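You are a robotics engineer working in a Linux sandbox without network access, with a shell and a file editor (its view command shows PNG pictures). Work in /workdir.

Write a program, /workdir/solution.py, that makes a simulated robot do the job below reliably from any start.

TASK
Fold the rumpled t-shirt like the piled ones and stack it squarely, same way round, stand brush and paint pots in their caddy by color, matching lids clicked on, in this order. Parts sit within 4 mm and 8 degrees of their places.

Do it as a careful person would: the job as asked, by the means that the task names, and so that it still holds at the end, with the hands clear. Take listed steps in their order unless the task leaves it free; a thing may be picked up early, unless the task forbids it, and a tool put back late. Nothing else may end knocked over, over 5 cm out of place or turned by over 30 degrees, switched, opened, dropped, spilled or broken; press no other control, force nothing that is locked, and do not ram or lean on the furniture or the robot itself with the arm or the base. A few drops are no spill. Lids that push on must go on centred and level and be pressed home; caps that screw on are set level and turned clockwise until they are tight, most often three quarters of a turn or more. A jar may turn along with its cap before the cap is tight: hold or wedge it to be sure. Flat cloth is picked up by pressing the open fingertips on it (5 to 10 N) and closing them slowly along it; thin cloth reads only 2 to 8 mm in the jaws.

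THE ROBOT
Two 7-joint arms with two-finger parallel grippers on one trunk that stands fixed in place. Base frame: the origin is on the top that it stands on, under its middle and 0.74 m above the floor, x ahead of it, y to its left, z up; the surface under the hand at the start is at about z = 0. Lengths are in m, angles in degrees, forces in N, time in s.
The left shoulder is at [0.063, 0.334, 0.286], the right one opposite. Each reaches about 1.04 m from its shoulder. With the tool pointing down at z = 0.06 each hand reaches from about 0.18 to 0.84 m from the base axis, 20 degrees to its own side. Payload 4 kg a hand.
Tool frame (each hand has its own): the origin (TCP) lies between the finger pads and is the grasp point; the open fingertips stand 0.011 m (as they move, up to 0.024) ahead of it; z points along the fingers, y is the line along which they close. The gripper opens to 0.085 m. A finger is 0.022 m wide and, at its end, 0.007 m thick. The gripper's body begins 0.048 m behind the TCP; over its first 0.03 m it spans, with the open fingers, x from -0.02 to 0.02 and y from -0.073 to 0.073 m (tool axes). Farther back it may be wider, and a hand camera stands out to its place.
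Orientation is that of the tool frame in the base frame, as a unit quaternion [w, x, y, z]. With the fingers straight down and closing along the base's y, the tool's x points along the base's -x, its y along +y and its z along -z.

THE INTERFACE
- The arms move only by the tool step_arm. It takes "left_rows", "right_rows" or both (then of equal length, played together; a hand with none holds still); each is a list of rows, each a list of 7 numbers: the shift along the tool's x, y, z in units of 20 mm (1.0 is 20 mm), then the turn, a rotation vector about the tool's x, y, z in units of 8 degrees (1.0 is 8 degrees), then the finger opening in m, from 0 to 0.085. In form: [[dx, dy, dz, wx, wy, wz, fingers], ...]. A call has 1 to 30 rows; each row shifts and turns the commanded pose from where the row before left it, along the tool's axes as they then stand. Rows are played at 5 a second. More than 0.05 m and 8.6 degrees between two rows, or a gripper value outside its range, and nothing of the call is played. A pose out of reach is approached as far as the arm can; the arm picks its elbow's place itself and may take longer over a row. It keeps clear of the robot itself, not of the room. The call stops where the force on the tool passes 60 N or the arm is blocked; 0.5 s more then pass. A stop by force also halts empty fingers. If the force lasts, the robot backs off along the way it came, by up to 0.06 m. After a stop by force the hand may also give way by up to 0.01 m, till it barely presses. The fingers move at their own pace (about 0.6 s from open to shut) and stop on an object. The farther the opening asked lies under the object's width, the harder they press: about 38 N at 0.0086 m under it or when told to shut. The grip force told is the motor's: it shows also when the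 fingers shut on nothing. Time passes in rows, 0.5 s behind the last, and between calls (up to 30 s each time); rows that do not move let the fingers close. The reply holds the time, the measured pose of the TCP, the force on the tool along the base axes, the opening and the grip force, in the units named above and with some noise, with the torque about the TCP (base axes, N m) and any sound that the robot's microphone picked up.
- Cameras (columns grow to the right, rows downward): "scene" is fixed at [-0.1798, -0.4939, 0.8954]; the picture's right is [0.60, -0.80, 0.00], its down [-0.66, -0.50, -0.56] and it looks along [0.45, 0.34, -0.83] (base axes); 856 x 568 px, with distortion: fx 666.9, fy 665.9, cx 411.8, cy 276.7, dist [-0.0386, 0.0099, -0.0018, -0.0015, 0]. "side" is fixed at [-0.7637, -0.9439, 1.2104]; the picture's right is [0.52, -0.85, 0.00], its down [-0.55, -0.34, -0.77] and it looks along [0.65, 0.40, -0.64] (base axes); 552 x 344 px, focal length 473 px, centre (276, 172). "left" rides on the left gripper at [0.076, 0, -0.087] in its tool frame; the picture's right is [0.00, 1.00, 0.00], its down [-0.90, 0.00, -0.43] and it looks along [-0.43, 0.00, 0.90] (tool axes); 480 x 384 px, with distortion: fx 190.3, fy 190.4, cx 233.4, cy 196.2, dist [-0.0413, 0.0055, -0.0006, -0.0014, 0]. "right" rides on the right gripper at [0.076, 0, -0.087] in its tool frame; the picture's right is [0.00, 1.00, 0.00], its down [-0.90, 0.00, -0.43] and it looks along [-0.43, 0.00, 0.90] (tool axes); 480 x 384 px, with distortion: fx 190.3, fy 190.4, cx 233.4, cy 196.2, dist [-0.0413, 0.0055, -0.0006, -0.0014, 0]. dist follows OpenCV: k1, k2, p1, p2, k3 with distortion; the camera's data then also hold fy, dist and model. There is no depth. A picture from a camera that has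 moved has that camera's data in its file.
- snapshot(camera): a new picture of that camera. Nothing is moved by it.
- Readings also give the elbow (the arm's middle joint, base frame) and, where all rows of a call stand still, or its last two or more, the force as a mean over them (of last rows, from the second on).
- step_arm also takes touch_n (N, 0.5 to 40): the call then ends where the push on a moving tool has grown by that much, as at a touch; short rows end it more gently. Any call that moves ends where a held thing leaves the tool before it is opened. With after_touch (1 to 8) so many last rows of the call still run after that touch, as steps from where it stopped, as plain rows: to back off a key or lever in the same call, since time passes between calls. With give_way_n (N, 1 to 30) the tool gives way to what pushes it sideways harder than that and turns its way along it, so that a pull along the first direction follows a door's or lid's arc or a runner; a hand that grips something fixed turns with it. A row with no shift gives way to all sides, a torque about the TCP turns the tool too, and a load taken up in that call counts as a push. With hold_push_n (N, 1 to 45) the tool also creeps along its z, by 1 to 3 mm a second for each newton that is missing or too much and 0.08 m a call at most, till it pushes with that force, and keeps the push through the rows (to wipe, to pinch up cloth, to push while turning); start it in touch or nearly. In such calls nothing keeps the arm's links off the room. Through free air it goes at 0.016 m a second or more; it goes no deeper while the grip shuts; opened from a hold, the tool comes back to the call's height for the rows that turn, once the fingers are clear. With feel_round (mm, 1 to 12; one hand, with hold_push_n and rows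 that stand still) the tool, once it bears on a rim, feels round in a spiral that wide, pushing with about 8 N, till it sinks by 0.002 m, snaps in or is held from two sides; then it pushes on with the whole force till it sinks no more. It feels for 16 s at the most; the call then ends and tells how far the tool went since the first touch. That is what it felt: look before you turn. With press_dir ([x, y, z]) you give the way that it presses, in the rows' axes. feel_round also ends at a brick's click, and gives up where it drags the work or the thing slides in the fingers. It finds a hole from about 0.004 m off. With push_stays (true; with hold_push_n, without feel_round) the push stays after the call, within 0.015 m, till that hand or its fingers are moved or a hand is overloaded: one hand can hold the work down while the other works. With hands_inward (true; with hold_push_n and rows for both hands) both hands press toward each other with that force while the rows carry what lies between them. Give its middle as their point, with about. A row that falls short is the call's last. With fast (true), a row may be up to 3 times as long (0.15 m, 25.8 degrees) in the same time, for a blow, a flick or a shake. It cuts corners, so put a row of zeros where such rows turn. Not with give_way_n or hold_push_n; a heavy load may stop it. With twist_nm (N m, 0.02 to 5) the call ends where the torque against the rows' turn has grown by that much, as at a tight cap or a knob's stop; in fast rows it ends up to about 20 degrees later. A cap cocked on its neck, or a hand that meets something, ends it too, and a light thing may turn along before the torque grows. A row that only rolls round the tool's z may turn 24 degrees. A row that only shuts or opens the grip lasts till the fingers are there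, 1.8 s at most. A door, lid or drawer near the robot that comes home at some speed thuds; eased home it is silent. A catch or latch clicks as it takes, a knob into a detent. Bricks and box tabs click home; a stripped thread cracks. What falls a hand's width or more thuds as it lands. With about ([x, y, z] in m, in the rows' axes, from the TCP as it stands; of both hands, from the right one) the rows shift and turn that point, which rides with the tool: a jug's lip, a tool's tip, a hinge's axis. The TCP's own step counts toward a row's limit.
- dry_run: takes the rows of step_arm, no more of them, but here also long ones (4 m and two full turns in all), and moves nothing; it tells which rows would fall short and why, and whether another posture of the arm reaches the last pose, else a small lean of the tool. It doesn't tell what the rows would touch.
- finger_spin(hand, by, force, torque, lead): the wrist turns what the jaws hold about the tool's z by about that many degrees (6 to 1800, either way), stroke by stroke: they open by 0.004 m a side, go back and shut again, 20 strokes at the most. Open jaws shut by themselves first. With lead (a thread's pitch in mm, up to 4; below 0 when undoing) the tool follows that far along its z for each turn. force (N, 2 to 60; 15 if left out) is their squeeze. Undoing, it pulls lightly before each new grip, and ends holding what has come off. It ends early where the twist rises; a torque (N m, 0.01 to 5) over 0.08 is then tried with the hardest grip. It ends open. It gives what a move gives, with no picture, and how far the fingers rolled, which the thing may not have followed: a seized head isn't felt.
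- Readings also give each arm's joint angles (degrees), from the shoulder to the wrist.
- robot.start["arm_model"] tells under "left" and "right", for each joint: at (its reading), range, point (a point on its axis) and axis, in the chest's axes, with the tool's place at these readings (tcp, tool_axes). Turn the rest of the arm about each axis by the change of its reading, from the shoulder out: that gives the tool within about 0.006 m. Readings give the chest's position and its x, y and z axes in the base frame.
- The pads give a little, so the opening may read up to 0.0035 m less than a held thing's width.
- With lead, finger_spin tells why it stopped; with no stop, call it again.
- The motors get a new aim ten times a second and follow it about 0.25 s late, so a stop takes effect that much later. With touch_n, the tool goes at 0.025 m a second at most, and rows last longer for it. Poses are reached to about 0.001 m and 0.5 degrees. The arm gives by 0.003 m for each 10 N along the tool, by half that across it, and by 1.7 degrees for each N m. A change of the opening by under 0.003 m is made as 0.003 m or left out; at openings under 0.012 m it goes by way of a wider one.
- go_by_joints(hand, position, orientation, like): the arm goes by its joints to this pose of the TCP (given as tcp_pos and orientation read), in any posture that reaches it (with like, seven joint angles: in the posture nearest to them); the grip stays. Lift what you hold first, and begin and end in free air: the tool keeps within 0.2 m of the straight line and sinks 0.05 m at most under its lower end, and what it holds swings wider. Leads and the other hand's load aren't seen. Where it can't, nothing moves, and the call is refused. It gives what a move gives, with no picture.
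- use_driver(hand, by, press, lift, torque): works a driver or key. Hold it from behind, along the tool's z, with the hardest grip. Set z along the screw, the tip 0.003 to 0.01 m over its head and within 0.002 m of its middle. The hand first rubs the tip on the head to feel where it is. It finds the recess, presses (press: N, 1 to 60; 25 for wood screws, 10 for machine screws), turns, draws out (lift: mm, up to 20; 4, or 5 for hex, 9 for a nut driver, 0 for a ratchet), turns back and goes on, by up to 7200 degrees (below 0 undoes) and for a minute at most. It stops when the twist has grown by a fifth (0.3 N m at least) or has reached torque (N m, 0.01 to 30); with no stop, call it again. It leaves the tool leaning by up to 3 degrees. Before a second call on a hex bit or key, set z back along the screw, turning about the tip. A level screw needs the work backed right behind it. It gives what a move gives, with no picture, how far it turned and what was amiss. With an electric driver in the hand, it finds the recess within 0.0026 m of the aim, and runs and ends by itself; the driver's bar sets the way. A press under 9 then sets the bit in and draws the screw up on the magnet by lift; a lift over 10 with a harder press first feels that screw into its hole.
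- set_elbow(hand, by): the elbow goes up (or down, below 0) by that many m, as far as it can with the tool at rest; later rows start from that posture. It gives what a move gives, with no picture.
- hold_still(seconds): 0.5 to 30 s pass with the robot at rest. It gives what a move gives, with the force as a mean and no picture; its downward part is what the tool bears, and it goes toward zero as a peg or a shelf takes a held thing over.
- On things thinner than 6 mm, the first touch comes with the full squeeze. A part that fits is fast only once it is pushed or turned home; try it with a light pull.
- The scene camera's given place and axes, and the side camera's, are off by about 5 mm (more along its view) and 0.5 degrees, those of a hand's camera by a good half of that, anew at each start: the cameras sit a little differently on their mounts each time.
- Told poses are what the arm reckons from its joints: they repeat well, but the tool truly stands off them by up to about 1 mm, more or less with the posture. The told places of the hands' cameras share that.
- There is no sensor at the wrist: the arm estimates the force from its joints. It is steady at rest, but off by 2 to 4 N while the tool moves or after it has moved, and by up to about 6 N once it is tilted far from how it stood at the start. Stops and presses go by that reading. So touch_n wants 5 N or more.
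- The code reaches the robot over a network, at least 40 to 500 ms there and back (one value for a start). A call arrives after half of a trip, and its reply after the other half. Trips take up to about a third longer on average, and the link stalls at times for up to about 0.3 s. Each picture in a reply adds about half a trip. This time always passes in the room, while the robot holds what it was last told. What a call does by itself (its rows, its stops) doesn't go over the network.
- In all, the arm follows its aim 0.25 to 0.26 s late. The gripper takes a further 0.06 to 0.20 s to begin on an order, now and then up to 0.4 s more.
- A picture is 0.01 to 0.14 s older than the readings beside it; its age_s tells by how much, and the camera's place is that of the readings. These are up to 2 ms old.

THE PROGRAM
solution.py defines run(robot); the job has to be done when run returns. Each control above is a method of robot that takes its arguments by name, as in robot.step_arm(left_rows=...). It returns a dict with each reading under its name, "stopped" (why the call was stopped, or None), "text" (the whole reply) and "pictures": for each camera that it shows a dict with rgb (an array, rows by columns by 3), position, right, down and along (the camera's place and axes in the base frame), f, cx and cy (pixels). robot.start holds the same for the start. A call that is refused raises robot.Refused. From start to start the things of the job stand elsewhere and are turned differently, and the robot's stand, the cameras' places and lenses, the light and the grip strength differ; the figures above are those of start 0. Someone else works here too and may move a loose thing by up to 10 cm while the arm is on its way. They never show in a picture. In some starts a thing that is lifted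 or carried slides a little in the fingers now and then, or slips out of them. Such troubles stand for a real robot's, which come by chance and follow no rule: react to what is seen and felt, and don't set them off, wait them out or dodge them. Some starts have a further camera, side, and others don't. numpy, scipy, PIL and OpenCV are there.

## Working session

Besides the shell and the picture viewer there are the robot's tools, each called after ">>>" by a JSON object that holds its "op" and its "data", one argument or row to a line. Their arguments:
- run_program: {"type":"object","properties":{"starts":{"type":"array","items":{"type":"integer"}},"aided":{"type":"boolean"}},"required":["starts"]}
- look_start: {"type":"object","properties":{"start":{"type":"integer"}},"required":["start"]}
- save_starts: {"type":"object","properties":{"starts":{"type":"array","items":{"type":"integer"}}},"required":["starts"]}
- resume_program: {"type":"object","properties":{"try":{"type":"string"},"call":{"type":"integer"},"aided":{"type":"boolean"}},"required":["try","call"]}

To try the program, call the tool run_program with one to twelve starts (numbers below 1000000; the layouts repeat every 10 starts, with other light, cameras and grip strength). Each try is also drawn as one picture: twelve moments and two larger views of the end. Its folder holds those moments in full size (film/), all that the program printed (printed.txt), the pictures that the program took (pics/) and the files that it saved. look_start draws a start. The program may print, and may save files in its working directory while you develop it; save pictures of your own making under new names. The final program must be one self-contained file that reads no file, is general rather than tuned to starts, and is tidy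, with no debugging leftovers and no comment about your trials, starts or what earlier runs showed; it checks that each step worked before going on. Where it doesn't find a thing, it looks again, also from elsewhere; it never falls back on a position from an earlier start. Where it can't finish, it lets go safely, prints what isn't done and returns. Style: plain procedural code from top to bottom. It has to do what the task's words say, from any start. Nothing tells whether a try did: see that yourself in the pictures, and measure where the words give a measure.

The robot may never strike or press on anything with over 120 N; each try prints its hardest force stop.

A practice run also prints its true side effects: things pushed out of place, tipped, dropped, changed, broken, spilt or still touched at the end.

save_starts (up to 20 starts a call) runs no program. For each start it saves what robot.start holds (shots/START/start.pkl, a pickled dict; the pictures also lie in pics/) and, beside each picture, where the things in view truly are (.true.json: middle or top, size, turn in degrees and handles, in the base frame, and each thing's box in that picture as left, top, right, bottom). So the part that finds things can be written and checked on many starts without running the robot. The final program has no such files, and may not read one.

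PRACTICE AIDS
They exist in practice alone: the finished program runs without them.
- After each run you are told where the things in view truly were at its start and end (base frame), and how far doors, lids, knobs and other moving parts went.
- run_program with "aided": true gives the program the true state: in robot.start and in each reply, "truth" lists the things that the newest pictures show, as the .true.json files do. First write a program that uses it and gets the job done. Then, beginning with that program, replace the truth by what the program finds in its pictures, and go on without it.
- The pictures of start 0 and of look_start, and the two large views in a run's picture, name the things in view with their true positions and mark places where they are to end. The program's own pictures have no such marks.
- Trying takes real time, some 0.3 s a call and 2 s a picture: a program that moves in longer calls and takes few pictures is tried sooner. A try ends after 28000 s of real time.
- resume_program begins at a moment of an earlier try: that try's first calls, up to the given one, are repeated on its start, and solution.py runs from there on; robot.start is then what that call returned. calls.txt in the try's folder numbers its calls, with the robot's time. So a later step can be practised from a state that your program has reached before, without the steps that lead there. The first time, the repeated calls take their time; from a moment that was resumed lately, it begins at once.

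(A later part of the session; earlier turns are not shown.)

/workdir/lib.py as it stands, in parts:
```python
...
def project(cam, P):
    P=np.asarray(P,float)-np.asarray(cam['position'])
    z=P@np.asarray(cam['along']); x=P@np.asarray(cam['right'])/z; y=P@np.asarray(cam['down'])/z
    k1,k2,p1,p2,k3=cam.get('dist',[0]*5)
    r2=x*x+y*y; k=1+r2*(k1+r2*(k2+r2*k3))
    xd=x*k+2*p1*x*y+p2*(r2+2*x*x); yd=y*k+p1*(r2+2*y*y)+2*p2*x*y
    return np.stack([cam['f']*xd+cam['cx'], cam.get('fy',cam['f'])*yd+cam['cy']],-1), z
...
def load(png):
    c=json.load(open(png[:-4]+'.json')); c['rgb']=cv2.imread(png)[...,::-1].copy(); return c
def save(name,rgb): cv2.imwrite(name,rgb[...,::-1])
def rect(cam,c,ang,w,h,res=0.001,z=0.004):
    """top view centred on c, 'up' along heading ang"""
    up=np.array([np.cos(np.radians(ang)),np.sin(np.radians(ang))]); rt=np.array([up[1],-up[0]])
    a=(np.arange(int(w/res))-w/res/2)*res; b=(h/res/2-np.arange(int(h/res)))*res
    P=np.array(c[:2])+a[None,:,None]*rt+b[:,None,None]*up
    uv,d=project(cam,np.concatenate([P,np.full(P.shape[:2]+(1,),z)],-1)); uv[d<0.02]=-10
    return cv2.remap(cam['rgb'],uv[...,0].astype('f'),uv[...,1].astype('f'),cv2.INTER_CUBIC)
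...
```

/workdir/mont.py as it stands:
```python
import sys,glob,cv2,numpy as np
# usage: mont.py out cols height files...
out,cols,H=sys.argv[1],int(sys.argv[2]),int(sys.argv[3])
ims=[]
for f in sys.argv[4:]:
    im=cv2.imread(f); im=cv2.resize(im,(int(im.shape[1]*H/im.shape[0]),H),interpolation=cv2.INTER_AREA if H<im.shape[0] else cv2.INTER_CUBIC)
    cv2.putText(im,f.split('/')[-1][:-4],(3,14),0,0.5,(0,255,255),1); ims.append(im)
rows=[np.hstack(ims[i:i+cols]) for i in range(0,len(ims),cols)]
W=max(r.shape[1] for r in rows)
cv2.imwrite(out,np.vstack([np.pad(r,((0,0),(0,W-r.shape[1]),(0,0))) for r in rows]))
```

>>> {"op": "run_program", "data": {
  "starts": [0,1,2,3,4,5,6,7,8,9,12,17],
  "aided": true
}}

```text
start 0: the program ran to its end; ended at 19 s after 14 calls; force stops 0; side effects: none; picture: runs/014_start0/film.png
truly, at the start (base frame, m): purple t-shirt middle [0.14, -0.099, 0.032], its own corners (two of the hem, then the upper outer ends) [[0.094, -0.18, 0.004], [0.162, -0.13, 0.001], [0.242, -0.096, 0.003], [0.052, -0.063, 0.009]], the middle of its top edge [0.165, -0.012, 0.01], 22% lying open; orange paint pot middle [0.364, -0.435, 0.028], turned -45.0 degrees; black paint pot middle [0.415, -0.486, 0.028], turned -45.0 degrees; green paint pot middle [0.313, -0.384, 0.028], turned -45.0 degrees; stencil brush middle [0.272, -0.527, 0.042], turned -45.0 degrees; orange pot lid middle [0.37, -0.537, 0.012], turned -45.0 degrees; black pot lid middle [0.262, -0.429, 0.012], turned -45.0 degrees; green pot lid middle [0.316, -0.483, 0.012], turned -45.0 degrees; paint caddy middle [0.428, -0.371, 0.018], turned -45.0 degrees; paint board middle [0.357, -0.442, 0.003], turned -45.0 degrees; orange napkin middle [0.737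, -0.148, 0.014], its own corners [[0.801, -0.157, 0.001], [0.782, -0.065, 0.004], [0.633, -0.167, 0.001], [0.773, -0.258, 0.001]], 34% lying open
truly, at the end (base frame, m): purple t-shirt middle [0.14, -0.099, 0.032], its own corners (two of the hem, then the upper outer ends) [[0.094, -0.18, 0.004], [0.162, -0.13, 0.001], [0.242, -0.096, 0.003], [0.052, -0.063, 0.009]], the middle of its top edge [0.165, -0.012, 0.01], 22% lying open; orange paint pot middle [0.364, -0.435, 0.028], turned -45.0 degrees; black paint pot middle [0.415, -0.486, 0.028], turned -45.0 degrees; green paint pot middle [0.313, -0.384, 0.028], turned -45.0 degrees; stencil brush middle [0.272, -0.527, 0.042], turned -45.0 degrees; orange pot lid middle [0.37, -0.537, 0.012], turned -45.0 degrees; black pot lid middle [0.262, -0.429, 0.012], turned -45.0 degrees; green pot lid middle [0.316, -0.483, 0.012], turned -45.0 degrees; paint board middle [0.357, -0.442, 0.003], turned -45.0 degrees; paint caddy middle [0.428, -0.371, 0.018], turned -45.0 degrees; orange napkin middle [0.737, -0.148, 0.014], its own corners [[0.801, -0.157, 0.001], [0.782, -0.065, 0.004], [0.633, -0.167, 0.001], [0.773, -0.258, 0.001]], 34% lying open

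start 1: the program ran to its end; ended at 16 s after 14 calls; force stops 0; side effects: none; picture: runs/014_start1/film.png
truly, at the start (base frame, m): purple t-shirt middle [0.104, -0.134, 0.032], its own corners (two of the hem, then the upper outer ends) [[0.059, -0.216, 0.004], [0.127, -0.165, 0.001], [0.207, -0.132, 0.003], [0.017, -0.099, 0.009]], the middle of its top edge [0.129, -0.047, 0.01], 22% lying open; orange paint pot middle [0.329, -0.47, 0.028], turned -45.0 degrees; black paint pot middle [0.38, -0.521, 0.028], turned -45.0 degrees; green paint pot middle [0.278, -0.419, 0.028], turned -45.0 degrees; stencil brush middle [0.237, -0.562, 0.042], turned -45.0 degrees; orange pot lid middle [0.334, -0.572, 0.012], turned -45.0 degrees; black pot lid middle [0.227, -0.465, 0.012], turned -45.0 degrees; green pot lid middle [0.281, -0.518, 0.012], turned -45.0 degrees; paint caddy middle [0.392, -0.407, 0.018], turned -45.0 degrees; paint board middle [0.322, -0.477, 0.003], turned -45.0 degrees; orange napkin middle [0.701, -0.183, 0.014], its own corners [[0.766, -0.192, 0.001], [0.746, -0.101, 0.004], [0.598, -0.202, 0.001], [0.738, -0.294, 0.001]], 34% lying open
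truly, at the end (base frame, m): purple t-shirt middle [0.104, -0.134, 0.032], its own corners (two of the hem, then the upper outer ends) [[0.059, -0.216, 0.004], [0.127, -0.165, 0.001], [0.207, -0.132, 0.003], [0.017, -0.099, 0.009]], the middle of its top edge [0.129, -0.047, 0.01], 22% lying open; orange paint pot middle [0.329, -0.47, 0.028], turned -45.0 degrees; black paint pot middle [0.38, -0.521, 0.028], turned -45.0 degrees; green paint pot middle [0.278, -0.419, 0.028], turned -45.0 degrees; stencil brush middle [0.237, -0.562, 0.042], turned -45.0 degrees; orange pot lid middle [0.334, -0.572, 0.012], turned -45.0 degrees; black pot lid middle [0.227, -0.465, 0.012], turned -45.0 degrees; green pot lid middle [0.281, -0.518, 0.012], turned -45.0 degrees; paint board middle [0.322, -0.477, 0.003], turned -45.0 degrees; paint caddy middle [0.392, -0.407, 0.018], turned -45.0 degrees; orange napkin middle [0.701, -0.183, 0.014], its own corners [[0.766, -0.192, 0.001], [0.746, -0.101, 0.004], [0.598, -0.202, 0.001], [0.738, -0.294, 0.001]], 34% lying open

start 2: the program ran to its end; ended at 17 s after 14 calls; force stops 0; side effects: none; picture: runs/014_start2/film.png
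truly, at the start (base frame, m): purple t-shirt middle [0.069, -0.169, 0.032], its own corners (two of the hem, then the upper outer ends) [[0.023, -0.251, 0.004], [0.091, -0.201, 0.001], [0.172, -0.167, 0.003], [-0.018, -0.134, 0.009]], the middle of its top edge [0.094, -0.082, 0.01], 22% lying open; orange paint pot middle [0.293, -0.506, 0.028], turned -45.0 degrees; black paint pot middle [0.344, -0.556, 0.028], turned -45.0 degrees; green paint pot middle [0.243, -0.455, 0.028], turned -45.0 degrees; stencil brush middle [0.202, -0.598, 0.042], turned -45.0 degrees; orange pot lid middle [0.299, -0.607, 0.012], turned -45.0 degrees; black pot lid middle [0.192, -0.5, 0.012], turned -45.0 degrees; green pot lid middle [0.245, -0.554, 0.012], turned -45.0 degrees; orange napkin middle [0.666, -0.219, 0.014], its own corners [[0.731, -0.228, 0.001], [0.711, -0.136, 0.004], [0.562, -0.237, 0.001], [0.702, -0.329, 0.001]], 34% lying open; paint board middle [0.286, -0.513, 0.003], turned -45.0 degrees
truly, at the end (base frame, m): purple t-shirt middle [0.069, -0.169, 0.032], its own corners (two of the hem, then the upper outer ends) [[0.023, -0.251, 0.004], [0.091, -0.201, 0.001], [0.172, -0.167, 0.003], [-0.018, -0.134, 0.009]], the middle of its top edge [0.094, -0.082, 0.01], 22% lying open; orange paint pot middle [0.293, -0.506, 0.028], turned -45.0 degrees; black paint pot middle [0.344, -0.556, 0.028], turned -45.0 degrees; green paint pot middle [0.243, -0.455, 0.028], turned -45.0 degrees; stencil brush middle [0.202, -0.598, 0.042], turned -45.0 degrees; orange pot lid middle [0.299, -0.607, 0.012], turned -45.0 degrees; black pot lid middle [0.192, -0.5, 0.012], turned -45.0 degrees; green pot lid middle [0.245, -0.554, 0.012], turned -45.0 degrees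; paint board middle [0.286, -0.513, 0.003], turned -45.0 degrees; paint caddy middle [0.357, -0.442, 0.018], turned -45.0 degrees; orange napkin middle [0.666, -0.219, 0.014], its own corners [[0.731, -0.228, 0.001], [0.711, -0.136, 0.004], [0.562, -0.237, 0.001], [0.702, -0.329, 0.001]], 34% lying open

start 3: the program ran to its end; ended at 15 s after 14 calls; force stops 0; side effects: none; picture: runs/014_start3/film.png
truly, at the start (base frame, m): purple t-shirt middle [0.14, -0.169, 0.032], its own corners (two of the hem, then the upper outer ends) [[0.094, -0.251, 0.004], [0.162, -0.201, 0.001], [0.242, -0.167, 0.003], [0.052, -0.134, 0.009]], the middle of its top edge [0.165, -0.082, 0.01], 22% lying open; orange paint pot middle [0.364, -0.506, 0.028], turned -45.0 degrees; black paint pot middle [0.415, -0.556, 0.028], turned -45.0 degrees; green paint pot middle [0.313, -0.455, 0.028], turned -45.0 degrees; stencil brush middle [0.272, -0.598, 0.042], turned -45.0 degrees; orange pot lid middle [0.37, -0.607, 0.012], turned -45.0 degrees; black pot lid middle [0.262, -0.5, 0.012], turned -45.0 degrees; green pot lid middle [0.316, -0.554, 0.012], turned -45.0 degrees; paint caddy middle [0.428, -0.442, 0.018], turned -45.0 degrees; paint board middle [0.357, -0.513, 0.003], turned -45.0 degrees
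truly, at the end (base frame, m): purple t-shirt middle [0.14, -0.169, 0.032], its own corners (two of the hem, then the upper outer ends) [[0.094, -0.251, 0.004], [0.162, -0.201, 0.001], [0.242, -0.167, 0.003], [0.052, -0.134, 0.009]], the middle of its top edge [0.165, -0.082, 0.01], 22% lying open; orange paint pot middle [0.364, -0.506, 0.028], turned -45.0 degrees; black paint pot middle [0.415, -0.556, 0.028], turned -45.0 degrees; green paint pot middle [0.313, -0.455, 0.028], turned -45.0 degrees; stencil brush middle [0.272, -0.598, 0.042], turned -45.0 degrees; orange pot lid middle [0.37, -0.607, 0.012], turned -45.0 degrees; black pot lid middle [0.262, -0.5, 0.012], turned -45.0 degrees; green pot lid middle [0.316, -0.554, 0.012], turned -45.0 degrees; paint board middle [0.357, -0.513, 0.003], turned -45.0 degrees; paint caddy middle [0.428, -0.442, 0.018], turned -45.0 degrees

start 4: the program ran to its end; ended at 15 s after 14 calls; force stops 0; side effects: none; picture: runs/014_start4/film.png
truly, at the start (base frame, m): purple t-shirt middle [0.14, -0.169, 0.032], its own corners (two of the hem, then the upper outer ends) [[0.094, -0.251, 0.004], [0.162, -0.201, 0.001], [0.242, -0.167, 0.003], [0.052, -0.134, 0.009]], the middle of its top edge [0.165, -0.082, 0.01], 22% lying open; orange paint pot middle [0.364, -0.506, 0.028], turned -45.0 degrees; black paint pot middle [0.415, -0.556, 0.028], turned -45.0 degrees; green paint pot middle [0.313, -0.455, 0.028], turned -45.0 degrees; stencil brush middle [0.272, -0.598, 0.042], turned -45.0 degrees; orange pot lid middle [0.37, -0.607, 0.012], turned -45.0 degrees; black pot lid middle [0.262, -0.5, 0.012], turned -45.0 degrees; green pot lid middle [0.316, -0.554, 0.012],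 turned -45.0 degrees; paint caddy middle [0.428, -0.442, 0.018], turned -45.0 degrees; paint board middle [0.357, -0.513, 0.003], turned -45.0 degrees; orange napkin middle [0.737, -0.219, 0.014], its own corners [[0.801, -0.228, 0.001], [0.782, -0.136, 0.004], [0.633, -0.237, 0.001], [0.773, -0.329, 0.001]], 34% lying open
truly, at the end (base frame, m): purple t-shirt middle [0.14, -0.169, 0.032], its own corners (two of the hem, then the upper outer ends) [[0.094, -0.251, 0.004], [0.162, -0.201, 0.001], [0.242, -0.167, 0.003], [0.052, -0.134, 0.009]], the middle of its top edge [0.165, -0.082, 0.01], 22% lying open; orange paint pot middle [0.364, -0.506, 0.028], turned -45.0 degrees; black paint pot middle [0.415, -0.556, 0.028], turned -45.0 degrees; green paint pot middle [0.313, -0.455, 0.028], turned -45.0 degrees; stencil brush middle [0.272, -0.598, 0.042], turned -45.0 degrees; orange pot lid middle [0.37, -0.607, 0.012], turned -45.0 degrees; black pot lid middle [0.262, -0.5, 0.012], turned -45.0 degrees; green pot lid middle [0.316, -0.554, 0.012], turned -45.0 degrees; paint board middle [0.357, -0.513, 0.003], turned -45.0 degrees; paint caddy middle [0.428, -0.442, 0.018], turned -45.0 degrees; orange napkin middle [0.737, -0.219, 0.014], its own corners [[0.801, -0.228, 0.001], [0.782, -0.136, 0.004], [0.633, -0.237, 0.001], [0.773, -0.329, 0.001]], 34% lying open

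start 5: the program ran to its end; ended at 18 s after 14 calls; force stops 0; side effects: none; picture: runs/014_start5/film.png
truly, at the start (base frame, m): purple t-shirt middle [0.14, -0.099, 0.032], its own corners (two of the hem, then the upper outer ends) [[0.094, -0.18, 0.004], [0.162, -0.13, 0.001], [0.242, -0.096, 0.003], [0.052, -0.063, 0.009]], the middle of its top edge [0.165, -0.012, 0.01], 22% lying open; orange paint pot middle [0.364, -0.435, 0.028], turned -45.0 degrees; black paint pot middle [0.415, -0.486, 0.028], turned -45.0 degrees; green paint pot middle [0.313, -0.384, 0.028], turned -45.0 degrees; stencil brush middle [0.272, -0.527, 0.042], turned -45.0 degrees; orange pot lid middle [0.37, -0.537, 0.012], turned -45.0 degrees; black pot lid middle [0.262, -0.429, 0.012], turned -45.0 degrees; green pot lid middle [0.316, -0.483, 0.012], turned -45.0 degrees; paint board middle [0.357, -0.442, 0.003], turned -45.0 degrees; paint caddy middle [0.428, -0.371, 0.018], turned -45.0 degrees
truly, at the end (base frame, m): purple t-shirt middle [0.14, -0.099, 0.032], its own corners (two of the hem, then the upper outer ends) [[0.094, -0.18, 0.004], [0.162, -0.13, 0.001], [0.242, -0.096, 0.003], [0.052, -0.063, 0.009]], the middle of its top edge [0.165, -0.012, 0.01], 22% lying open; orange paint pot middle [0.364, -0.435, 0.028], turned -45.0 degrees; black paint pot middle [0.415, -0.486, 0.028], turned -45.0 degrees; green paint pot middle [0.313, -0.384, 0.028], turned -45.0 degrees; stencil brush middle [0.272, -0.527, 0.042], turned -45.0 degrees; orange pot lid middle [0.37, -0.537, 0.012], turned -45.0 degrees; black pot lid middle [0.262, -0.429, 0.012], turned -45.0 degrees; green pot lid middle [0.316, -0.483, 0.012],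 turned -45.0 degrees; paint board middle [0.357, -0.442, 0.003], turned -45.0 degrees; paint caddy middle [0.428, -0.371, 0.018], turned -45.0 degrees

start 6: the program ran to its end; ended at 18 s after 14 calls; force stops 0; side effects: none; picture: runs/014_start6/film.png
truly, at the start (base frame, m): purple t-shirt middle [0.175, -0.134, 0.032], its own corners (two of the hem, then the upper outer ends) [[0.129, -0.216, 0.004], [0.197, -0.165, 0.001], [0.278, -0.132, 0.003], [0.088, -0.099, 0.009]], the middle of its top edge [0.2, -0.047, 0.01], 22% lying open; orange paint pot middle [0.4, -0.47, 0.028], turned -45.0 degrees; black paint pot middle [0.45, -0.521, 0.028], turned -45.0 degrees; green paint pot middle [0.349, -0.419, 0.028], turned -45.0 degrees; stencil brush middle [0.308, -0.562, 0.042], turned -45.0 degrees; orange pot lid middle [0.405, -0.572, 0.012], turned -45.0 degrees; black pot lid middle [0.298, -0.465, 0.012], turned -45.0 degrees; green pot lid middle [0.351, -0.518, 0.012], turned -45.0 degrees; paint caddy middle [0.463, -0.407, 0.018], turned -45.0 degrees; paint board middle [0.392, -0.477, 0.003], turned -45.0 degrees
truly, at the end (base frame, m): purple t-shirt middle [0.175, -0.134, 0.032], its own corners (two of the hem, then the upper outer ends) [[0.129, -0.216, 0.004], [0.197, -0.165, 0.001], [0.278, -0.132, 0.003], [0.088, -0.099, 0.009]], the middle of its top edge [0.2, -0.047, 0.01], 22% lying open; orange paint pot middle [0.4, -0.47, 0.028], turned -45.0 degrees; black paint pot middle [0.45, -0.521, 0.028], turned -45.0 degrees; green paint pot middle [0.349, -0.419, 0.028], turned -45.0 degrees; stencil brush middle [0.308, -0.562, 0.042], turned -45.0 degrees; orange pot lid middle [0.405, -0.572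, 0.012], turned -45.0 degrees; black pot lid middle [0.298, -0.465, 0.012], turned -45.0 degrees; green pot lid middle [0.351, -0.518, 0.012], turned -45.0 degrees; paint board middle [0.392, -0.477, 0.003], turned -45.0 degrees; paint caddy middle [0.463, -0.407, 0.018], turned -45.0 degrees

start 7: the program ran to its end; ended at 21 s after 14 calls; force stops 0; side effects: none; picture: runs/014_start7/film.png
truly, at the start (base frame, m): purple t-shirt middle [0.069, -0.169, 0.032], its own corners (two of the hem, then the upper outer ends) [[0.023, -0.251, 0.004], [0.091, -0.201, 0.001], [0.172, -0.167, 0.003], [-0.018, -0.134, 0.009]], the middle of its top edge [0.094, -0.082, 0.01], 22% lying open; orange paint pot middle [0.293, -0.506, 0.028], turned -45.0 degrees; black paint pot middle [0.344, -0.556, 0.028], turned -45.0 degrees; green paint pot middle [0.243, -0.455, 0.028], turned -45.0 degrees; stencil brush middle [0.202, -0.598, 0.042], turned -45.0 degrees; orange pot lid middle [0.299, -0.607, 0.012], turned -45.0 degrees; black pot lid middle [0.192, -0.5, 0.012], turned -45.0 degrees; green pot lid middle [0.245, -0.554, 0.012], turned -45.0 degrees; paint board middle [0.286, -0.513, 0.003], turned -45.0 degrees
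truly, at the end (base frame, m): purple t-shirt middle [0.069, -0.169, 0.032], its own corners (two of the hem, then the upper outer ends) [[0.023, -0.251, 0.004], [0.091, -0.201, 0.001], [0.172, -0.167, 0.003], [-0.018, -0.134, 0.009]], the middle of its top edge [0.094, -0.082, 0.01], 22% lying open; orange paint pot middle [0.293, -0.506, 0.028], turned -45.0 degrees; black paint pot middle [0.344, -0.556, 0.028], turned -45.0 degrees; green paint pot middle [0.243, -0.455, 0.028], turned -45.0 degrees; stencil brush middle [0.202, -0.598, 0.042], turned -45.0 degrees; orange pot lid middle [0.299, -0.607, 0.012], turned -45.0 degrees; black pot lid middle [0.192, -0.5, 0.012], turned -45.0 degrees; green pot lid middle [0.245, -0.554, 0.012], turned -45.0 degrees; paint board middle [0.286, -0.513, 0.003], turned -45.0 degrees; paint caddy middle [0.357, -0.442, 0.018], turned -45.0 degrees

start 8: the program ran to its end; ended at 16 s after 14 calls; force stops 0; side effects: none; picture: runs/014_start8/film.png
truly, at the start (base frame, m): purple t-shirt middle [0.14, -0.099, 0.032], its own corners (two of the hem, then the upper outer ends) [[0.094, -0.18, 0.004], [0.162, -0.13, 0.001], [0.242, -0.096, 0.003], [0.052, -0.063, 0.009]], the middle of its top edge [0.165, -0.012, 0.01], 22% lying open; orange paint pot middle [0.364, -0.435, 0.028], turned -45.0 degrees; black paint pot middle [0.415, -0.486, 0.028], turned -45.0 degrees; green paint pot middle [0.313, -0.384, 0.028], turned -45.0 degrees; stencil brush middle [0.272, -0.527, 0.042], turned -45.0 degrees; orange pot lid middle [0.37, -0.537, 0.012], turned -45.0 degrees; black pot lid middle [0.262, -0.429, 0.012], turned -45.0 degrees; green pot lid middle [0.316, -0.483, 0.012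], turned -45.0 degrees; paint board middle [0.357, -0.442, 0.003], turned -45.0 degrees; paint caddy middle [0.428, -0.371, 0.018], turned -45.0 degrees
truly, at the end (base frame, m): purple t-shirt middle [0.14, -0.099, 0.032], its own corners (two of the hem, then the upper outer ends) [[0.094, -0.18, 0.004], [0.162, -0.13, 0.001], [0.242, -0.096, 0.003], [0.052, -0.063, 0.009]], the middle of its top edge [0.165, -0.012, 0.01], 22% lying open; orange paint pot middle [0.364, -0.435, 0.028], turned -45.0 degrees; black paint pot middle [0.415, -0.486, 0.028], turned -45.0 degrees; green paint pot middle [0.313, -0.384, 0.028], turned -45.0 degrees; stencil brush middle [0.272, -0.527, 0.042], turned -45.0 degrees; orange pot lid middle [0.37, -0.537, 0.012], turned -45.0 degrees; black pot lid middle [0.262, -0.429, 0.012], turned -45.0 degrees; green pot lid middle [0.316, -0.483, 0.012], turned -45.0 degrees; paint board middle [0.357, -0.442, 0.003], turned -45.0 degrees; paint caddy middle [0.428, -0.371, 0.018], turned -45.0 degrees

start 9: the program ran to its end; ended at 20 s after 14 calls; force stops 0; side effects: none; picture: runs/014_start9/film.png
truly, at the start (base frame, m): purple t-shirt middle [0.069, -0.169, 0.032], its own corners (two of the hem, then the upper outer ends) [[0.023, -0.251, 0.004], [0.091, -0.201, 0.001], [0.172, -0.167, 0.003], [-0.018, -0.134, 0.009]], the middle of its top edge [0.094, -0.082, 0.01], 22% lying open; orange paint pot middle [0.293, -0.506, 0.028], turned -45.0 degrees; black paint pot middle [0.344, -0.556, 0.028], turned -45.0 degrees; green paint pot middle [0.243, -0.455, 0.028], turned -45.0 degrees; stencil brush middle [0.202, -0.598, 0.042], turned -45.0 degrees; orange pot lid middle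 [0.299, -0.607, 0.012], turned -45.0 degrees; black pot lid middle [0.192, -0.5, 0.012], turned -45.0 degrees; green pot lid middle [0.245, -0.554, 0.012], turned -45.0 degrees; orange napkin middle [0.666, -0.219, 0.014], its own corners [[0.731, -0.228, 0.001], [0.711, -0.136, 0.004], [0.562, -0.237, 0.001], [0.702, -0.329, 0.001]], 34% lying open; paint board middle [0.286, -0.513, 0.003], turned -45.0 degrees
truly, at the end (base frame, m): purple t-shirt middle [0.069, -0.169, 0.032], its own corners (two of the hem, then the upper outer ends) [[0.023, -0.251, 0.004], [0.091, -0.201, 0.001], [0.172, -0.167, 0.003], [-0.018, -0.134, 0.009]], the middle of its top edge [0.094, -0.082, 0.01], 22% lying open; orange paint pot middle [0.293, -0.506, 0.028], turned -45.0 degrees; black paint pot middle [0.344, -0.556, 0.028], turned -45.0 degrees; green paint pot middle [0.243, -0.455, 0.028], turned -45.0 degrees; stencil brush middle [0.202, -0.598, 0.042], turned -45.0 degrees; orange pot lid middle [0.299, -0.607, 0.012], turned -45.0 degrees; black pot lid middle [0.192, -0.5, 0.012], turned -45.0 degrees; green pot lid middle [0.245, -0.554, 0.012], turned -45.0 degrees; paint board middle [0.286, -0.513, 0.003], turned -45.0 degrees; paint caddy middle [0.357, -0.442, 0.018], turned -45.0 degrees; orange napkin middle [0.666, -0.219, 0.014], its own corners [[0.731, -0.228, 0.001], [0.711, -0.136, 0.004], [0.562, -0.237, 0.001], [0.702, -0.329, 0.001]], 34% lying open

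start 12: the program ran to its end; ended at 21 s after 14 calls; force stops 0; side effects: none; picture: runs/014_start12/film.png
truly, at the start (base frame, m): purple t-shirt middle [0.069, -0.169, 0.032], its own corners (two of the hem, then the upper outer ends) [[0.023, -0.251, 0.004], [0.091, -0.201, 0.001], [0.172, -0.167, 0.003], [-0.018, -0.134, 0.009]], the middle of its top edge [0.094, -0.082, 0.01], 22% lying open; orange paint pot middle [0.293, -0.506, 0.028], turned -45.0 degrees; black paint pot middle [0.344, -0.556, 0.028], turned -45.0 degrees; green paint pot middle [0.243, -0.455, 0.028], turned -45.0 degrees; stencil brush middle [0.202, -0.598, 0.042], turned -45.0 degrees; orange pot lid middle [0.299, -0.607, 0.012], turned -45.0 degrees; black pot lid middle [0.192, -0.5, 0.012], turned -45.0 degrees; green pot lid middle [0.245, -0.554, 0.012], turned -45.0 degrees; paint board middle [0.286, -0.513, 0.003], turned -45.0 degrees
truly, at the end (base frame, m): purple t-shirt middle [0.069, -0.169, 0.032], its own corners (two of the hem, then the upper outer ends) [[0.023, -0.251, 0.004], [0.091, -0.201, 0.001], [0.172, -0.167, 0.003], [-0.018, -0.134, 0.009]], the middle of its top edge [0.094, -0.082, 0.01], 22% lying open; orange paint pot middle [0.293, -0.506, 0.028], turned -45.0 degrees; black paint pot middle [0.344, -0.556, 0.028], turned -45.0 degrees; green paint pot middle [0.243, -0.455, 0.028], turned -45.0 degrees; stencil brush middle [0.202, -0.598, 0.042], turned -45.0 degrees; orange pot lid middle [0.299, -0.607, 0.012], turned -45.0 degrees; black pot lid middle [0.192, -0.5, 0.012], turned -45.0 degrees; green pot lid middle [0.245, -0.554, 0.012], turned -45.0 degrees; paint board middle [0.286, -0.513,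 0.003], turned -45.0 degrees; paint caddy middle [0.357, -0.442, 0.018], turned -45.0 degrees

start 17: the program ran to its end; ended at 17 s after 14 calls; force stops 0; side effects: none; picture: runs/014_start17/film.png
truly, at the start (base frame, m): purple t-shirt middle [0.069, -0.169, 0.032], its own corners (two of the hem, then the upper outer ends) [[0.023, -0.251, 0.004], [0.091, -0.201, 0.001], [0.172, -0.167, 0.003], [-0.018, -0.134, 0.009]], the middle of its top edge [0.094, -0.082, 0.01], 22% lying open; orange paint pot middle [0.293, -0.506, 0.028], turned -45.0 degrees; black paint pot middle [0.344, -0.556, 0.028], turned -45.0 degrees; green paint pot middle [0.243, -0.455, 0.028], turned -45.0 degrees; stencil brush middle [0.202, -0.598, 0.042], turned -45.0 degrees; orange pot lid middle [0.299, -0.607, 0.012], turned -45.0 degrees; black pot lid middle [0.192, -0.5, 0.012], turned -45.0 degrees; green pot lid middle [0.245, -0.554, 0.012], turned -45.0 degrees; paint board middle [0.286, -0.513, 0.003], turned -45.0 degrees
truly, at the end (base frame, m): purple t-shirt middle [0.069, -0.169, 0.032], its own corners (two of the hem, then the upper outer ends) [[0.023, -0.251, 0.004], [0.091, -0.201, 0.001], [0.172, -0.167, 0.003], [-0.018, -0.134, 0.009]], the middle of its top edge [0.094, -0.082, 0.01], 22% lying open; orange paint pot middle [0.293, -0.506, 0.028], turned -45.0 degrees; black paint pot middle [0.344, -0.556, 0.028], turned -45.0 degrees; green paint pot middle [0.243, -0.455, 0.028], turned -45.0 degrees; stencil brush middle [0.202, -0.598, 0.042], turned -45.0 degrees; orange pot lid middle [0.299, -0.607, 0.012], turned -45.0 degrees; black pot lid middle [0.192, -0.5, 0.012], turned -45.0 degrees; green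 pot lid middle [0.245, -0.554, 0.012], turned -45.0 degrees; paint board middle [0.286, -0.513, 0.003], turned -45.0 degrees; paint caddy middle [0.357, -0.442, 0.018], turned -45.0 degrees
```

```bash
cd /workdir && cat runs/014_start2/log.txt | cut -c1-200; python3 mont.py v/m.png 4 300 runs/014_start2/pics/0{02,04,06,08,10,12,14}_right.png runs/014_start5/pics/012_right.png; cat runs/014_start2/pics/012_right.json | tr -d ' \n'
```

```text
#1 t=3.3 rt=3 r [ 0.36  -0.421  0.3  ] y45 err [ 0. -1.  0.] 0 F [0.0, -0.3, 0.2] o 0.0853 0.0 q [ -37    3  -21  106    1   72 -119]
#3 t=5.6 rt=2 r [ 0.329 -0.47   0.171] y45 err [0. 1. 1.] 0 F [0.9, -1.0, 1.8] o 0.0853 0.1 q [ -44   12  -19  123    5   46 -113]
#5 t=8.8 rt=4 r [ 0.286 -0.485  0.17 ] y135 err [-0.  0. -0.] 0 F [2.1, 0.2, 1.7] o 0.0853 0.0 q [-64   9 -32 127   7  45 -19]
#7 t=11.9 rt=4 r [ 0.286 -0.513  0.171] y225 err [-0.  0.  1.] 0 F [0.7, 1.5, 0.9] o 0.0853 0.0 q [-81  14 -49 125  15  46  67]
#9 t=14.6 rt=3 r [ 0.314 -0.542  0.169] y295 err [-0. -0. -1.] 0 F [0.7, 1.1, 0.5] o 0.0853 0.0 q [-88  28 -66 118  32  54 120]
#11 t=16.0 rt=2 r [ 0.378 -0.505  0.109] y295 err [ 0.  1. -1.] 0 F [0.2, -1.2, 1.7] o 0.0853 0.0 q [-66  36 -54 117  40  47 103]
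#13 t=17.3 rt=1 r [ 0.322 -0.563  0.11 ] y295 err [ 0. -1.  0.] 0 F [1.7, 0.9, 1.7] o 0.0853 0.0 q [-81  35 -56 119  41  47 116]
{"position":[0.2822,-0.4724,0.2568],"right":[0.909,0.4168,0.0013],"down":[0.3759,-0.8211,0.4296],"along":[0.1801,-0.3901,-0.903],"f":190.3,"cx":233.4,"cy":196.2,"fy":190.4,"dist":[-0.0413,0.0055,-0.0006,-0.0014,0],"model":"radial","age_s":0.039}[ WARN:0@0.013] global loadsave.cpp:275 findDecoder imread_('runs/014_start2/pics/004_right.png'): can't open/read file: check file path/integrity
Traceback (most recent call last):
  File "/workdir/mont.py", line 6, in <module>
    im=cv2.imread(f); im=cv2.resize(im,(int(im.shape[1]*H/im.shape[0]),H),interpolation=cv2.INTER_AREA if H<im.shape[0] else cv2.INTER_CUBIC)
                                            ^^^^^^^^
AttributeError: 'NoneType' object has no attribute 'shape'
```

View /workdir/v/m.png

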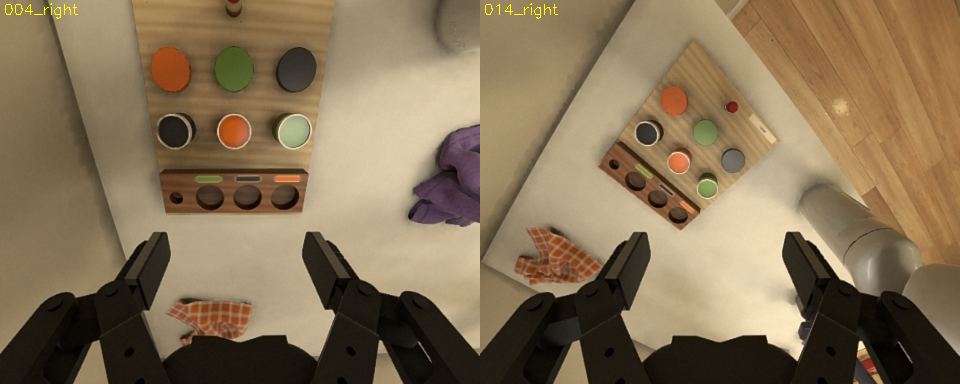

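```bash
cd /workdir && ls runs/014_start2/pics/*right.png | tr '\n' ' '; python3 mont.py v/m.png 4 300 $(ls runs/014_start2/pics/*right.png | tail -7) $(ls runs/014_start5/pics/*right.png | tail -2 | head -1)
```

```text
runs/014_start2/pics/000_right.png runs/014_start2/pics/002_right.png runs/014_start2/pics/005_right.png runs/014_start2/pics/007_right.png runs/014_start2/pics/010_right.png runs/014_start2/pics/012_right.png runs/014_start2/pics/014_right.png runs/014_start2/pics/017_right.png 
```

View /workdir/v/m.png

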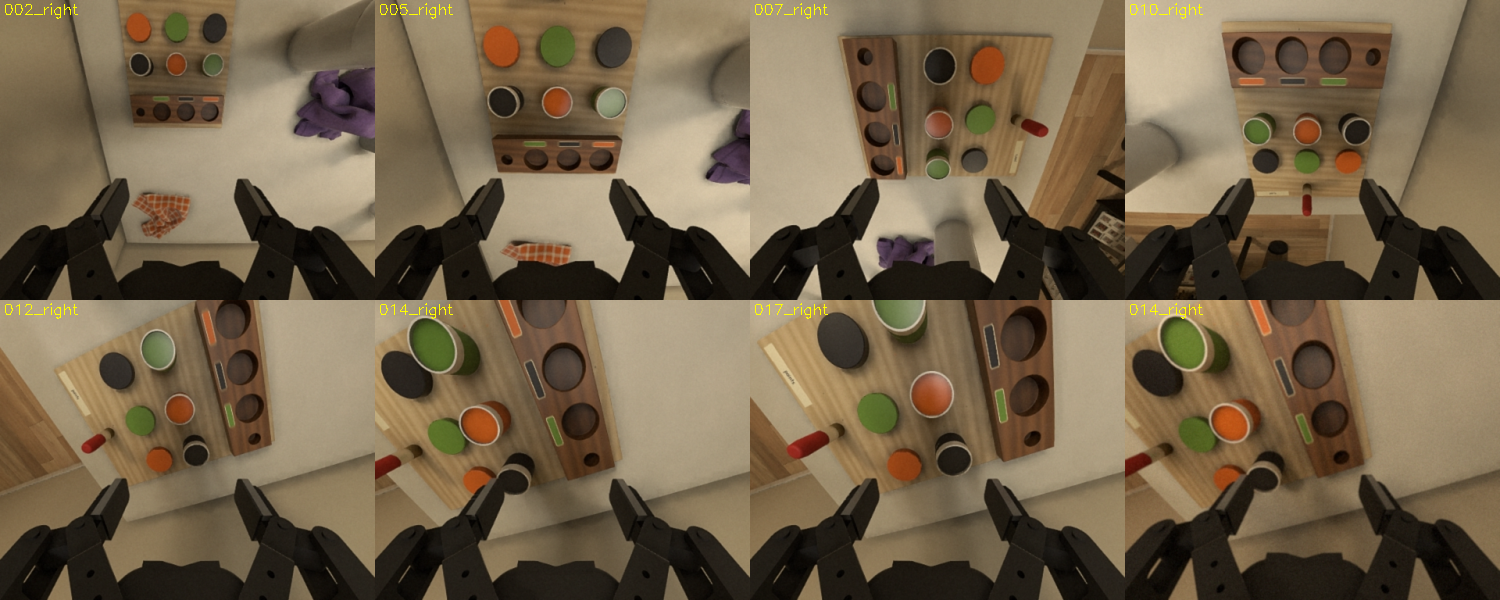

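```bash
cd /workdir && cat > t1.py <<'EOF'
from lib import *
import glob
o=[]
for s,k in ((2,4),(0,5),(3,6),(7,7)):
    f=sorted(glob.glob(f'runs/014_start{s}/pics/*right.png'))[k]; c=load(f)
    T={t['name']:t for t in json.load(open(f'runs/014_start{s}/truth.json'))}
    b=np.array(T['paint board']['centre'][:2])+[0.0707,0.0707]
    o.append(rect(c,b,45,0.24,0.085,0.0004,0.03))
im=np.vstack([np.hstack(o[:2]),np.hstack(o[2:])])
o=[]
for s,k in ((0,1),(3,7),(6,6)):
    f=sorted(glob.glob(f'runs/014_start{s}/pics/*right.png'))[k if k>1 else 7]; c=load(f)
    T={t['name']:t for t in json.load(open(f'runs/014_start{s}/truth.json'))}
    for n in ('stencil brush','orange paint pot'):
        p,_=project(c,T[n]['centre']); o.append(cv2.resize(cv2.getRectSubPix(c['rgb'],(100,100),tuple(map(float,p))),(200,200),interpolation=cv2.INTER_CUBIC))
save('v/m.png',np.vstack([im,np.hstack(o)]))
EOF
python3 t1.py
```

```text
(no output)
```

View /workdir/v/m.png

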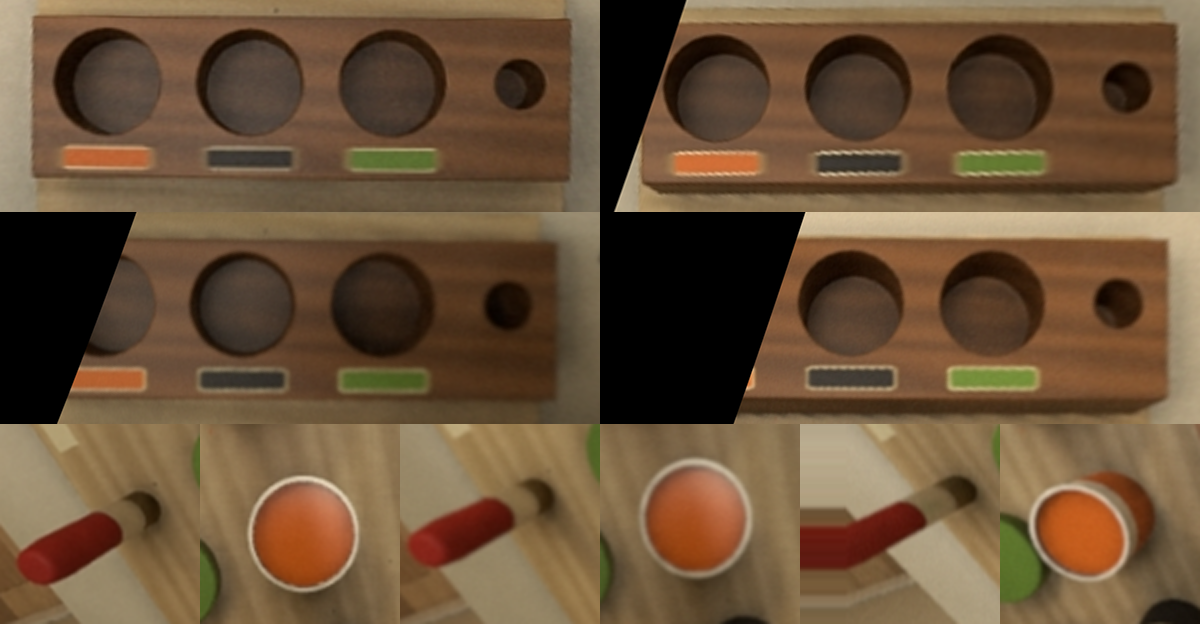

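```bash
cd /workdir && cat > t2.py <<'EOF'
from lib import *
import glob,sys
from scipy import ndimage
from scipy.optimize import least_squares
from scipy.spatial.transform import Rotation as Rot
np.set_printoptions(precision=2, suppress=True, linewidth=200)
def sample(pic,P):
    uv,d=project(pic,P); uv[d<0.02]=-10
    return cv2.remap(pic['rgb'].astype('f'),uv[...,0].astype('f'),uv[...,1].astype('f'),cv2.INTER_CUBIC,borderValue=(np.nan,)*3)
def rim_fit(pic,c,r,kind,reach=0.004):
    c=np.array(c,float)
    a=np.linspace(0,2*np.pi,60,endpoint=False); D=np.stack([np.cos(a),np.sin(a),0*a],1)
    for re in (reach,0.002,0.0015):
        st=0.0001; off=np.arange(-re-0.003,re+0.003,st)
        p=sample(pic,c+D[:,None]*(r+off)[None,:,None]); ok=np.isfinite(p).all((1,2)); p=np.nan_to_num(p)
        if kind=='ridge': e=-ndimage.gaussian_filter1d(p[...,2],7,axis=1,order=2)*50
        elif kind=='hole': e=ndimage.gaussian_filter1d(p[...,0],5,axis=1,order=1)*10
        else: e=np.linalg.norm(ndimage.gaussian_filter1d(p,5,axis=1,order=1),axis=2)*10
        e=e[:,30:-30]; o=off[30:-30][e.argmax(1)]; s=np.maximum(e.max(1),0)*ok
        w0=np.minimum(s/max(np.median(s),1e-3),1); A=np.c_[D[:,:2],np.ones(60)]; w=w0
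        for k in (0.002,0.001,0.0005,0.0004,0.0004):
            x=np.linalg.lstsq(A*w[:,None],o*w,rcond=None)[0]; res=o-A@x; w=w0/(1+(res/k)**2)
        c[:2]+=x[:2]
    return c,r+x[2],np.mean((abs(res)<0.0005)&(w0>0.3))
CAMP=np.array([0.076,0,-0.087])
def fix(pic,x):
    A=np.array([pic['right'],pic['down'],pic['along']]); A2=Rot.from_rotvec(x[3:6]).as_matrix()@A
    return dict(pic,position=np.array(pic['position'])+x[:3]@A,right=A2[0],down=A2[1],along=A2[2])
def back(pic,uv,z):
    K=np.array([[pic['f'],0,pic['cx']],[0,pic['fy'],pic['cy']],[0,0,1]])
    x,y=cv2.undistortPoints(np.array([[uv]],float),K,np.array(pic['dist'],float))[0,0]
    d=x*np.array(pic['right'])+y*np.array(pic['down'])+pic['along']; p=np.array(pic['position'])
    return p+d*(z-p[2])/d[2]
if __name__=='__main__':
  for s in (0,1,2,3,4,5,6,7,8,9,12,17):
    pics=[load(f) for f in sorted(glob.glob(f'runs/014_start{s}/pics/*right.png'))[2:]]
    T={t['name']:np.array(t['centre']) for t in json.load(open(f'runs/014_start{s}/truth.json'))}
    pots=np.array([[*T[k+' paint pot'][:2],0.05] for k in ('orange','black','green')])
    obs=[];rs=[]
    for i,p in enumerate(pics):
        for j,c in enumerate(pots):
            c2,r,q=rim_fit(p,c,0.0192,'ridge',0.006)
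            if q>0.75: obs.append((i,j,project(p,c2)[0])); rs.append(r)
    def res(x):
        P=np.c_[x[6:].reshape(3,2),[0.05]*3]; F=[fix(p,x) for p in pics]
        return np.r_[np.concatenate([project(F[i],P[j])[0]-uv for i,j,uv in obs])/0.3,x[:3]/0.003,x[3:6]/0.005]
    sol=least_squares(res,np.r_[np.zeros(6),pots[:,:2].ravel()],x_scale=0.001,loss='soft_l1'); x=sol.x
    print(s,len(obs),'r %.2f'%(np.median(rs)*1e3),'cam',x[:3]*1e3,np.degrees(x[3:6]),'rms %.2f'%(np.sqrt(np.mean(sol.fun[:-6]**2))*0.3),'err',(x[6:].reshape(3,2)-pots[:,:2]).mean(0)*1e3)
    cad=T['paint board'][:2]+0.0707; U=np.array([1,-1])/2**.5; V=np.array([1,1])/2**.5; o=[]
    for u,r in ((-0.077,0.021),(-0.020,0.021),(0.036,0.021),(0.087,0.010)):
        m=[]
        for p in pics:
            c,rr,q=rim_fit(fix(p,x),[*(cad+u*U+0.007*V),0.03],r,'hole')
            d=c[:2]-cad-(x[6:].reshape(3,2)-pots[:,:2]).mean(0)
            if q>0.6: m.append([d@U,d@V,rr])
        o.append(f'{len(m)} {np.mean(m,0)*1e3} {np.std(m,0)[:2].max()*1e3:.2f}')
    print('    ',*o)
EOF
python3 t2.py
```

```text
0 16 r 19.55 cam [-1.07 -2.76  2.43] [ 0.03  0.09 -0.05] rms 0.07 err [ 0.89 -1.08]
     4 [-75.62   5.83  21.02] 0.29 6 [-19.89   5.76  21.03] 0.18 6 [35.98  5.74 21.01] 0.21 6 [86.06  5.8   9.94] 0.25
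1 17 r 19.49 cam [-4.23 -1.82  2.19] [ 0.03 -0.25  0.08] rms 0.08 err [ 0.22 -0.77]
     4 [-75.99   5.53  21.03] 0.21 6 [-20.19   5.69  21.04] 0.21 6 [35.64  5.78 20.98] 0.24 6 [85.59  5.98  9.92] 0.20
2 17 r 19.64 cam [ 0.52 -1.3   4.77] [ 0.37  0.03 -0.04] rms 0.08 err [0.39 0.36]
     4 [-74.9    6.55  20.94] 0.15 6 [-19.27   6.06  20.93] 0.22 6 [36.42  5.61 20.88] 0.21 6 [86.2   5.29  9.88] 0.18
3 16 r 19.26 cam [2.29 0.43 1.43] [ 0.27 -0.06  0.23] rms 0.10 err [0.34 0.83]
     4 [-75.74   5.91  20.71] 0.28 6 [-20.02   5.84  20.74] 0.34 6 [35.71  5.78 20.74] 0.33 6 [85.62  5.87  9.57] 0.24
4 16 r 19.02 cam [ 0.44 -0.01 -2.59] [-0.19 -0.03 -0.13] rms 0.07 err [ 1.09 -0.24]
     4 [-75.96   6.1   21.04] 0.07 6 [-20.16   6.03  21.04] 0.14 6 [35.72  5.97 21.01] 0.18 6 [85.76  6.03  9.96] 0.18
5 16 r 19.41 cam [1.56 1.74 3.55] [ 0.33  0.24 -0.2 ] rms 0.11 err [-0.45  0.44]
     4 [-75.64   5.77  20.77] 0.11 6 [-19.92   5.71  20.82] 0.18 6 [35.88  5.59 20.75] 0.28 6 [85.91  5.73  9.67] 0.20
6 16 r 18.76 cam [ 0.74  0.57 -4.26] [ 0.21 -0.06  0.08] rms 0.09 err [-0.28 -0.01]
     4 [-74.83   6.56  20.8 ] 0.15 6 [-19.06   6.26  20.82] 0.22 6 [36.76  5.95 20.77] 0.24 6 [86.64  5.83  9.67] 0.16
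7 16 r 19.39 cam [ 0.76 -1.02  1.52] [ 0.03 -0.09  0.16] rms 0.08 err [ 0.   -0.23]
     4 [-75.65   6.04  20.82] 0.27 6 [-19.99   6.05  20.86] 0.29 6 [35.81  6.1  20.82] 0.25 6 [85.8   6.31  9.7 ] 0.17
8 16 r 18.93 cam [ 2.03  4.92 -0.38] [ 0.01 -0.18 -0.54] rms 0.13 err [-0.82 -0.18]
     4 [-75.21   5.65  20.93] 0.40 6 [-19.62   5.5   20.92] 0.30 6 [36.08  5.29 20.88] 0.40 6 [85.96  5.22  9.86] 0.42
9 17 r 19.01 cam [-0.14 -1.94 -2.88] [-0.08 -0.15  0.1 ] rms 0.14 err [-0.21  0.89]
     4 [-76.07   5.91  20.92] 0.10 6 [-20.29   6.    20.94] 0.15 6 [35.47  6.14 20.88] 0.18 6 [85.37  6.4   9.84] 0.24
12 16 r 19.13 cam [ 1.34  1.15 -0.08] [ 0.06 -0.06  0.02] rms 0.08 err [-0.17  0.33]
     4 [-75.49   5.94  20.66] 0.37 6 [-19.87   5.96  20.74] 0.40 6 [35.89  6.   20.7 ] 0.31 6 [85.83  6.19  9.52] 0.27
17 16 r 19.10 cam [ 1.43 -0.58 -3.5 ] [-0.28 -0.26 -0.23] rms 0.16 err [ 0.59 -0.09]
     4 [-76.13   6.82  21.11] 0.39 6 [-20.07   6.9   21.14] 0.42 6 [36.16  6.85 21.09] 0.44 6 [86.52  6.91  9.92] 0.41
```

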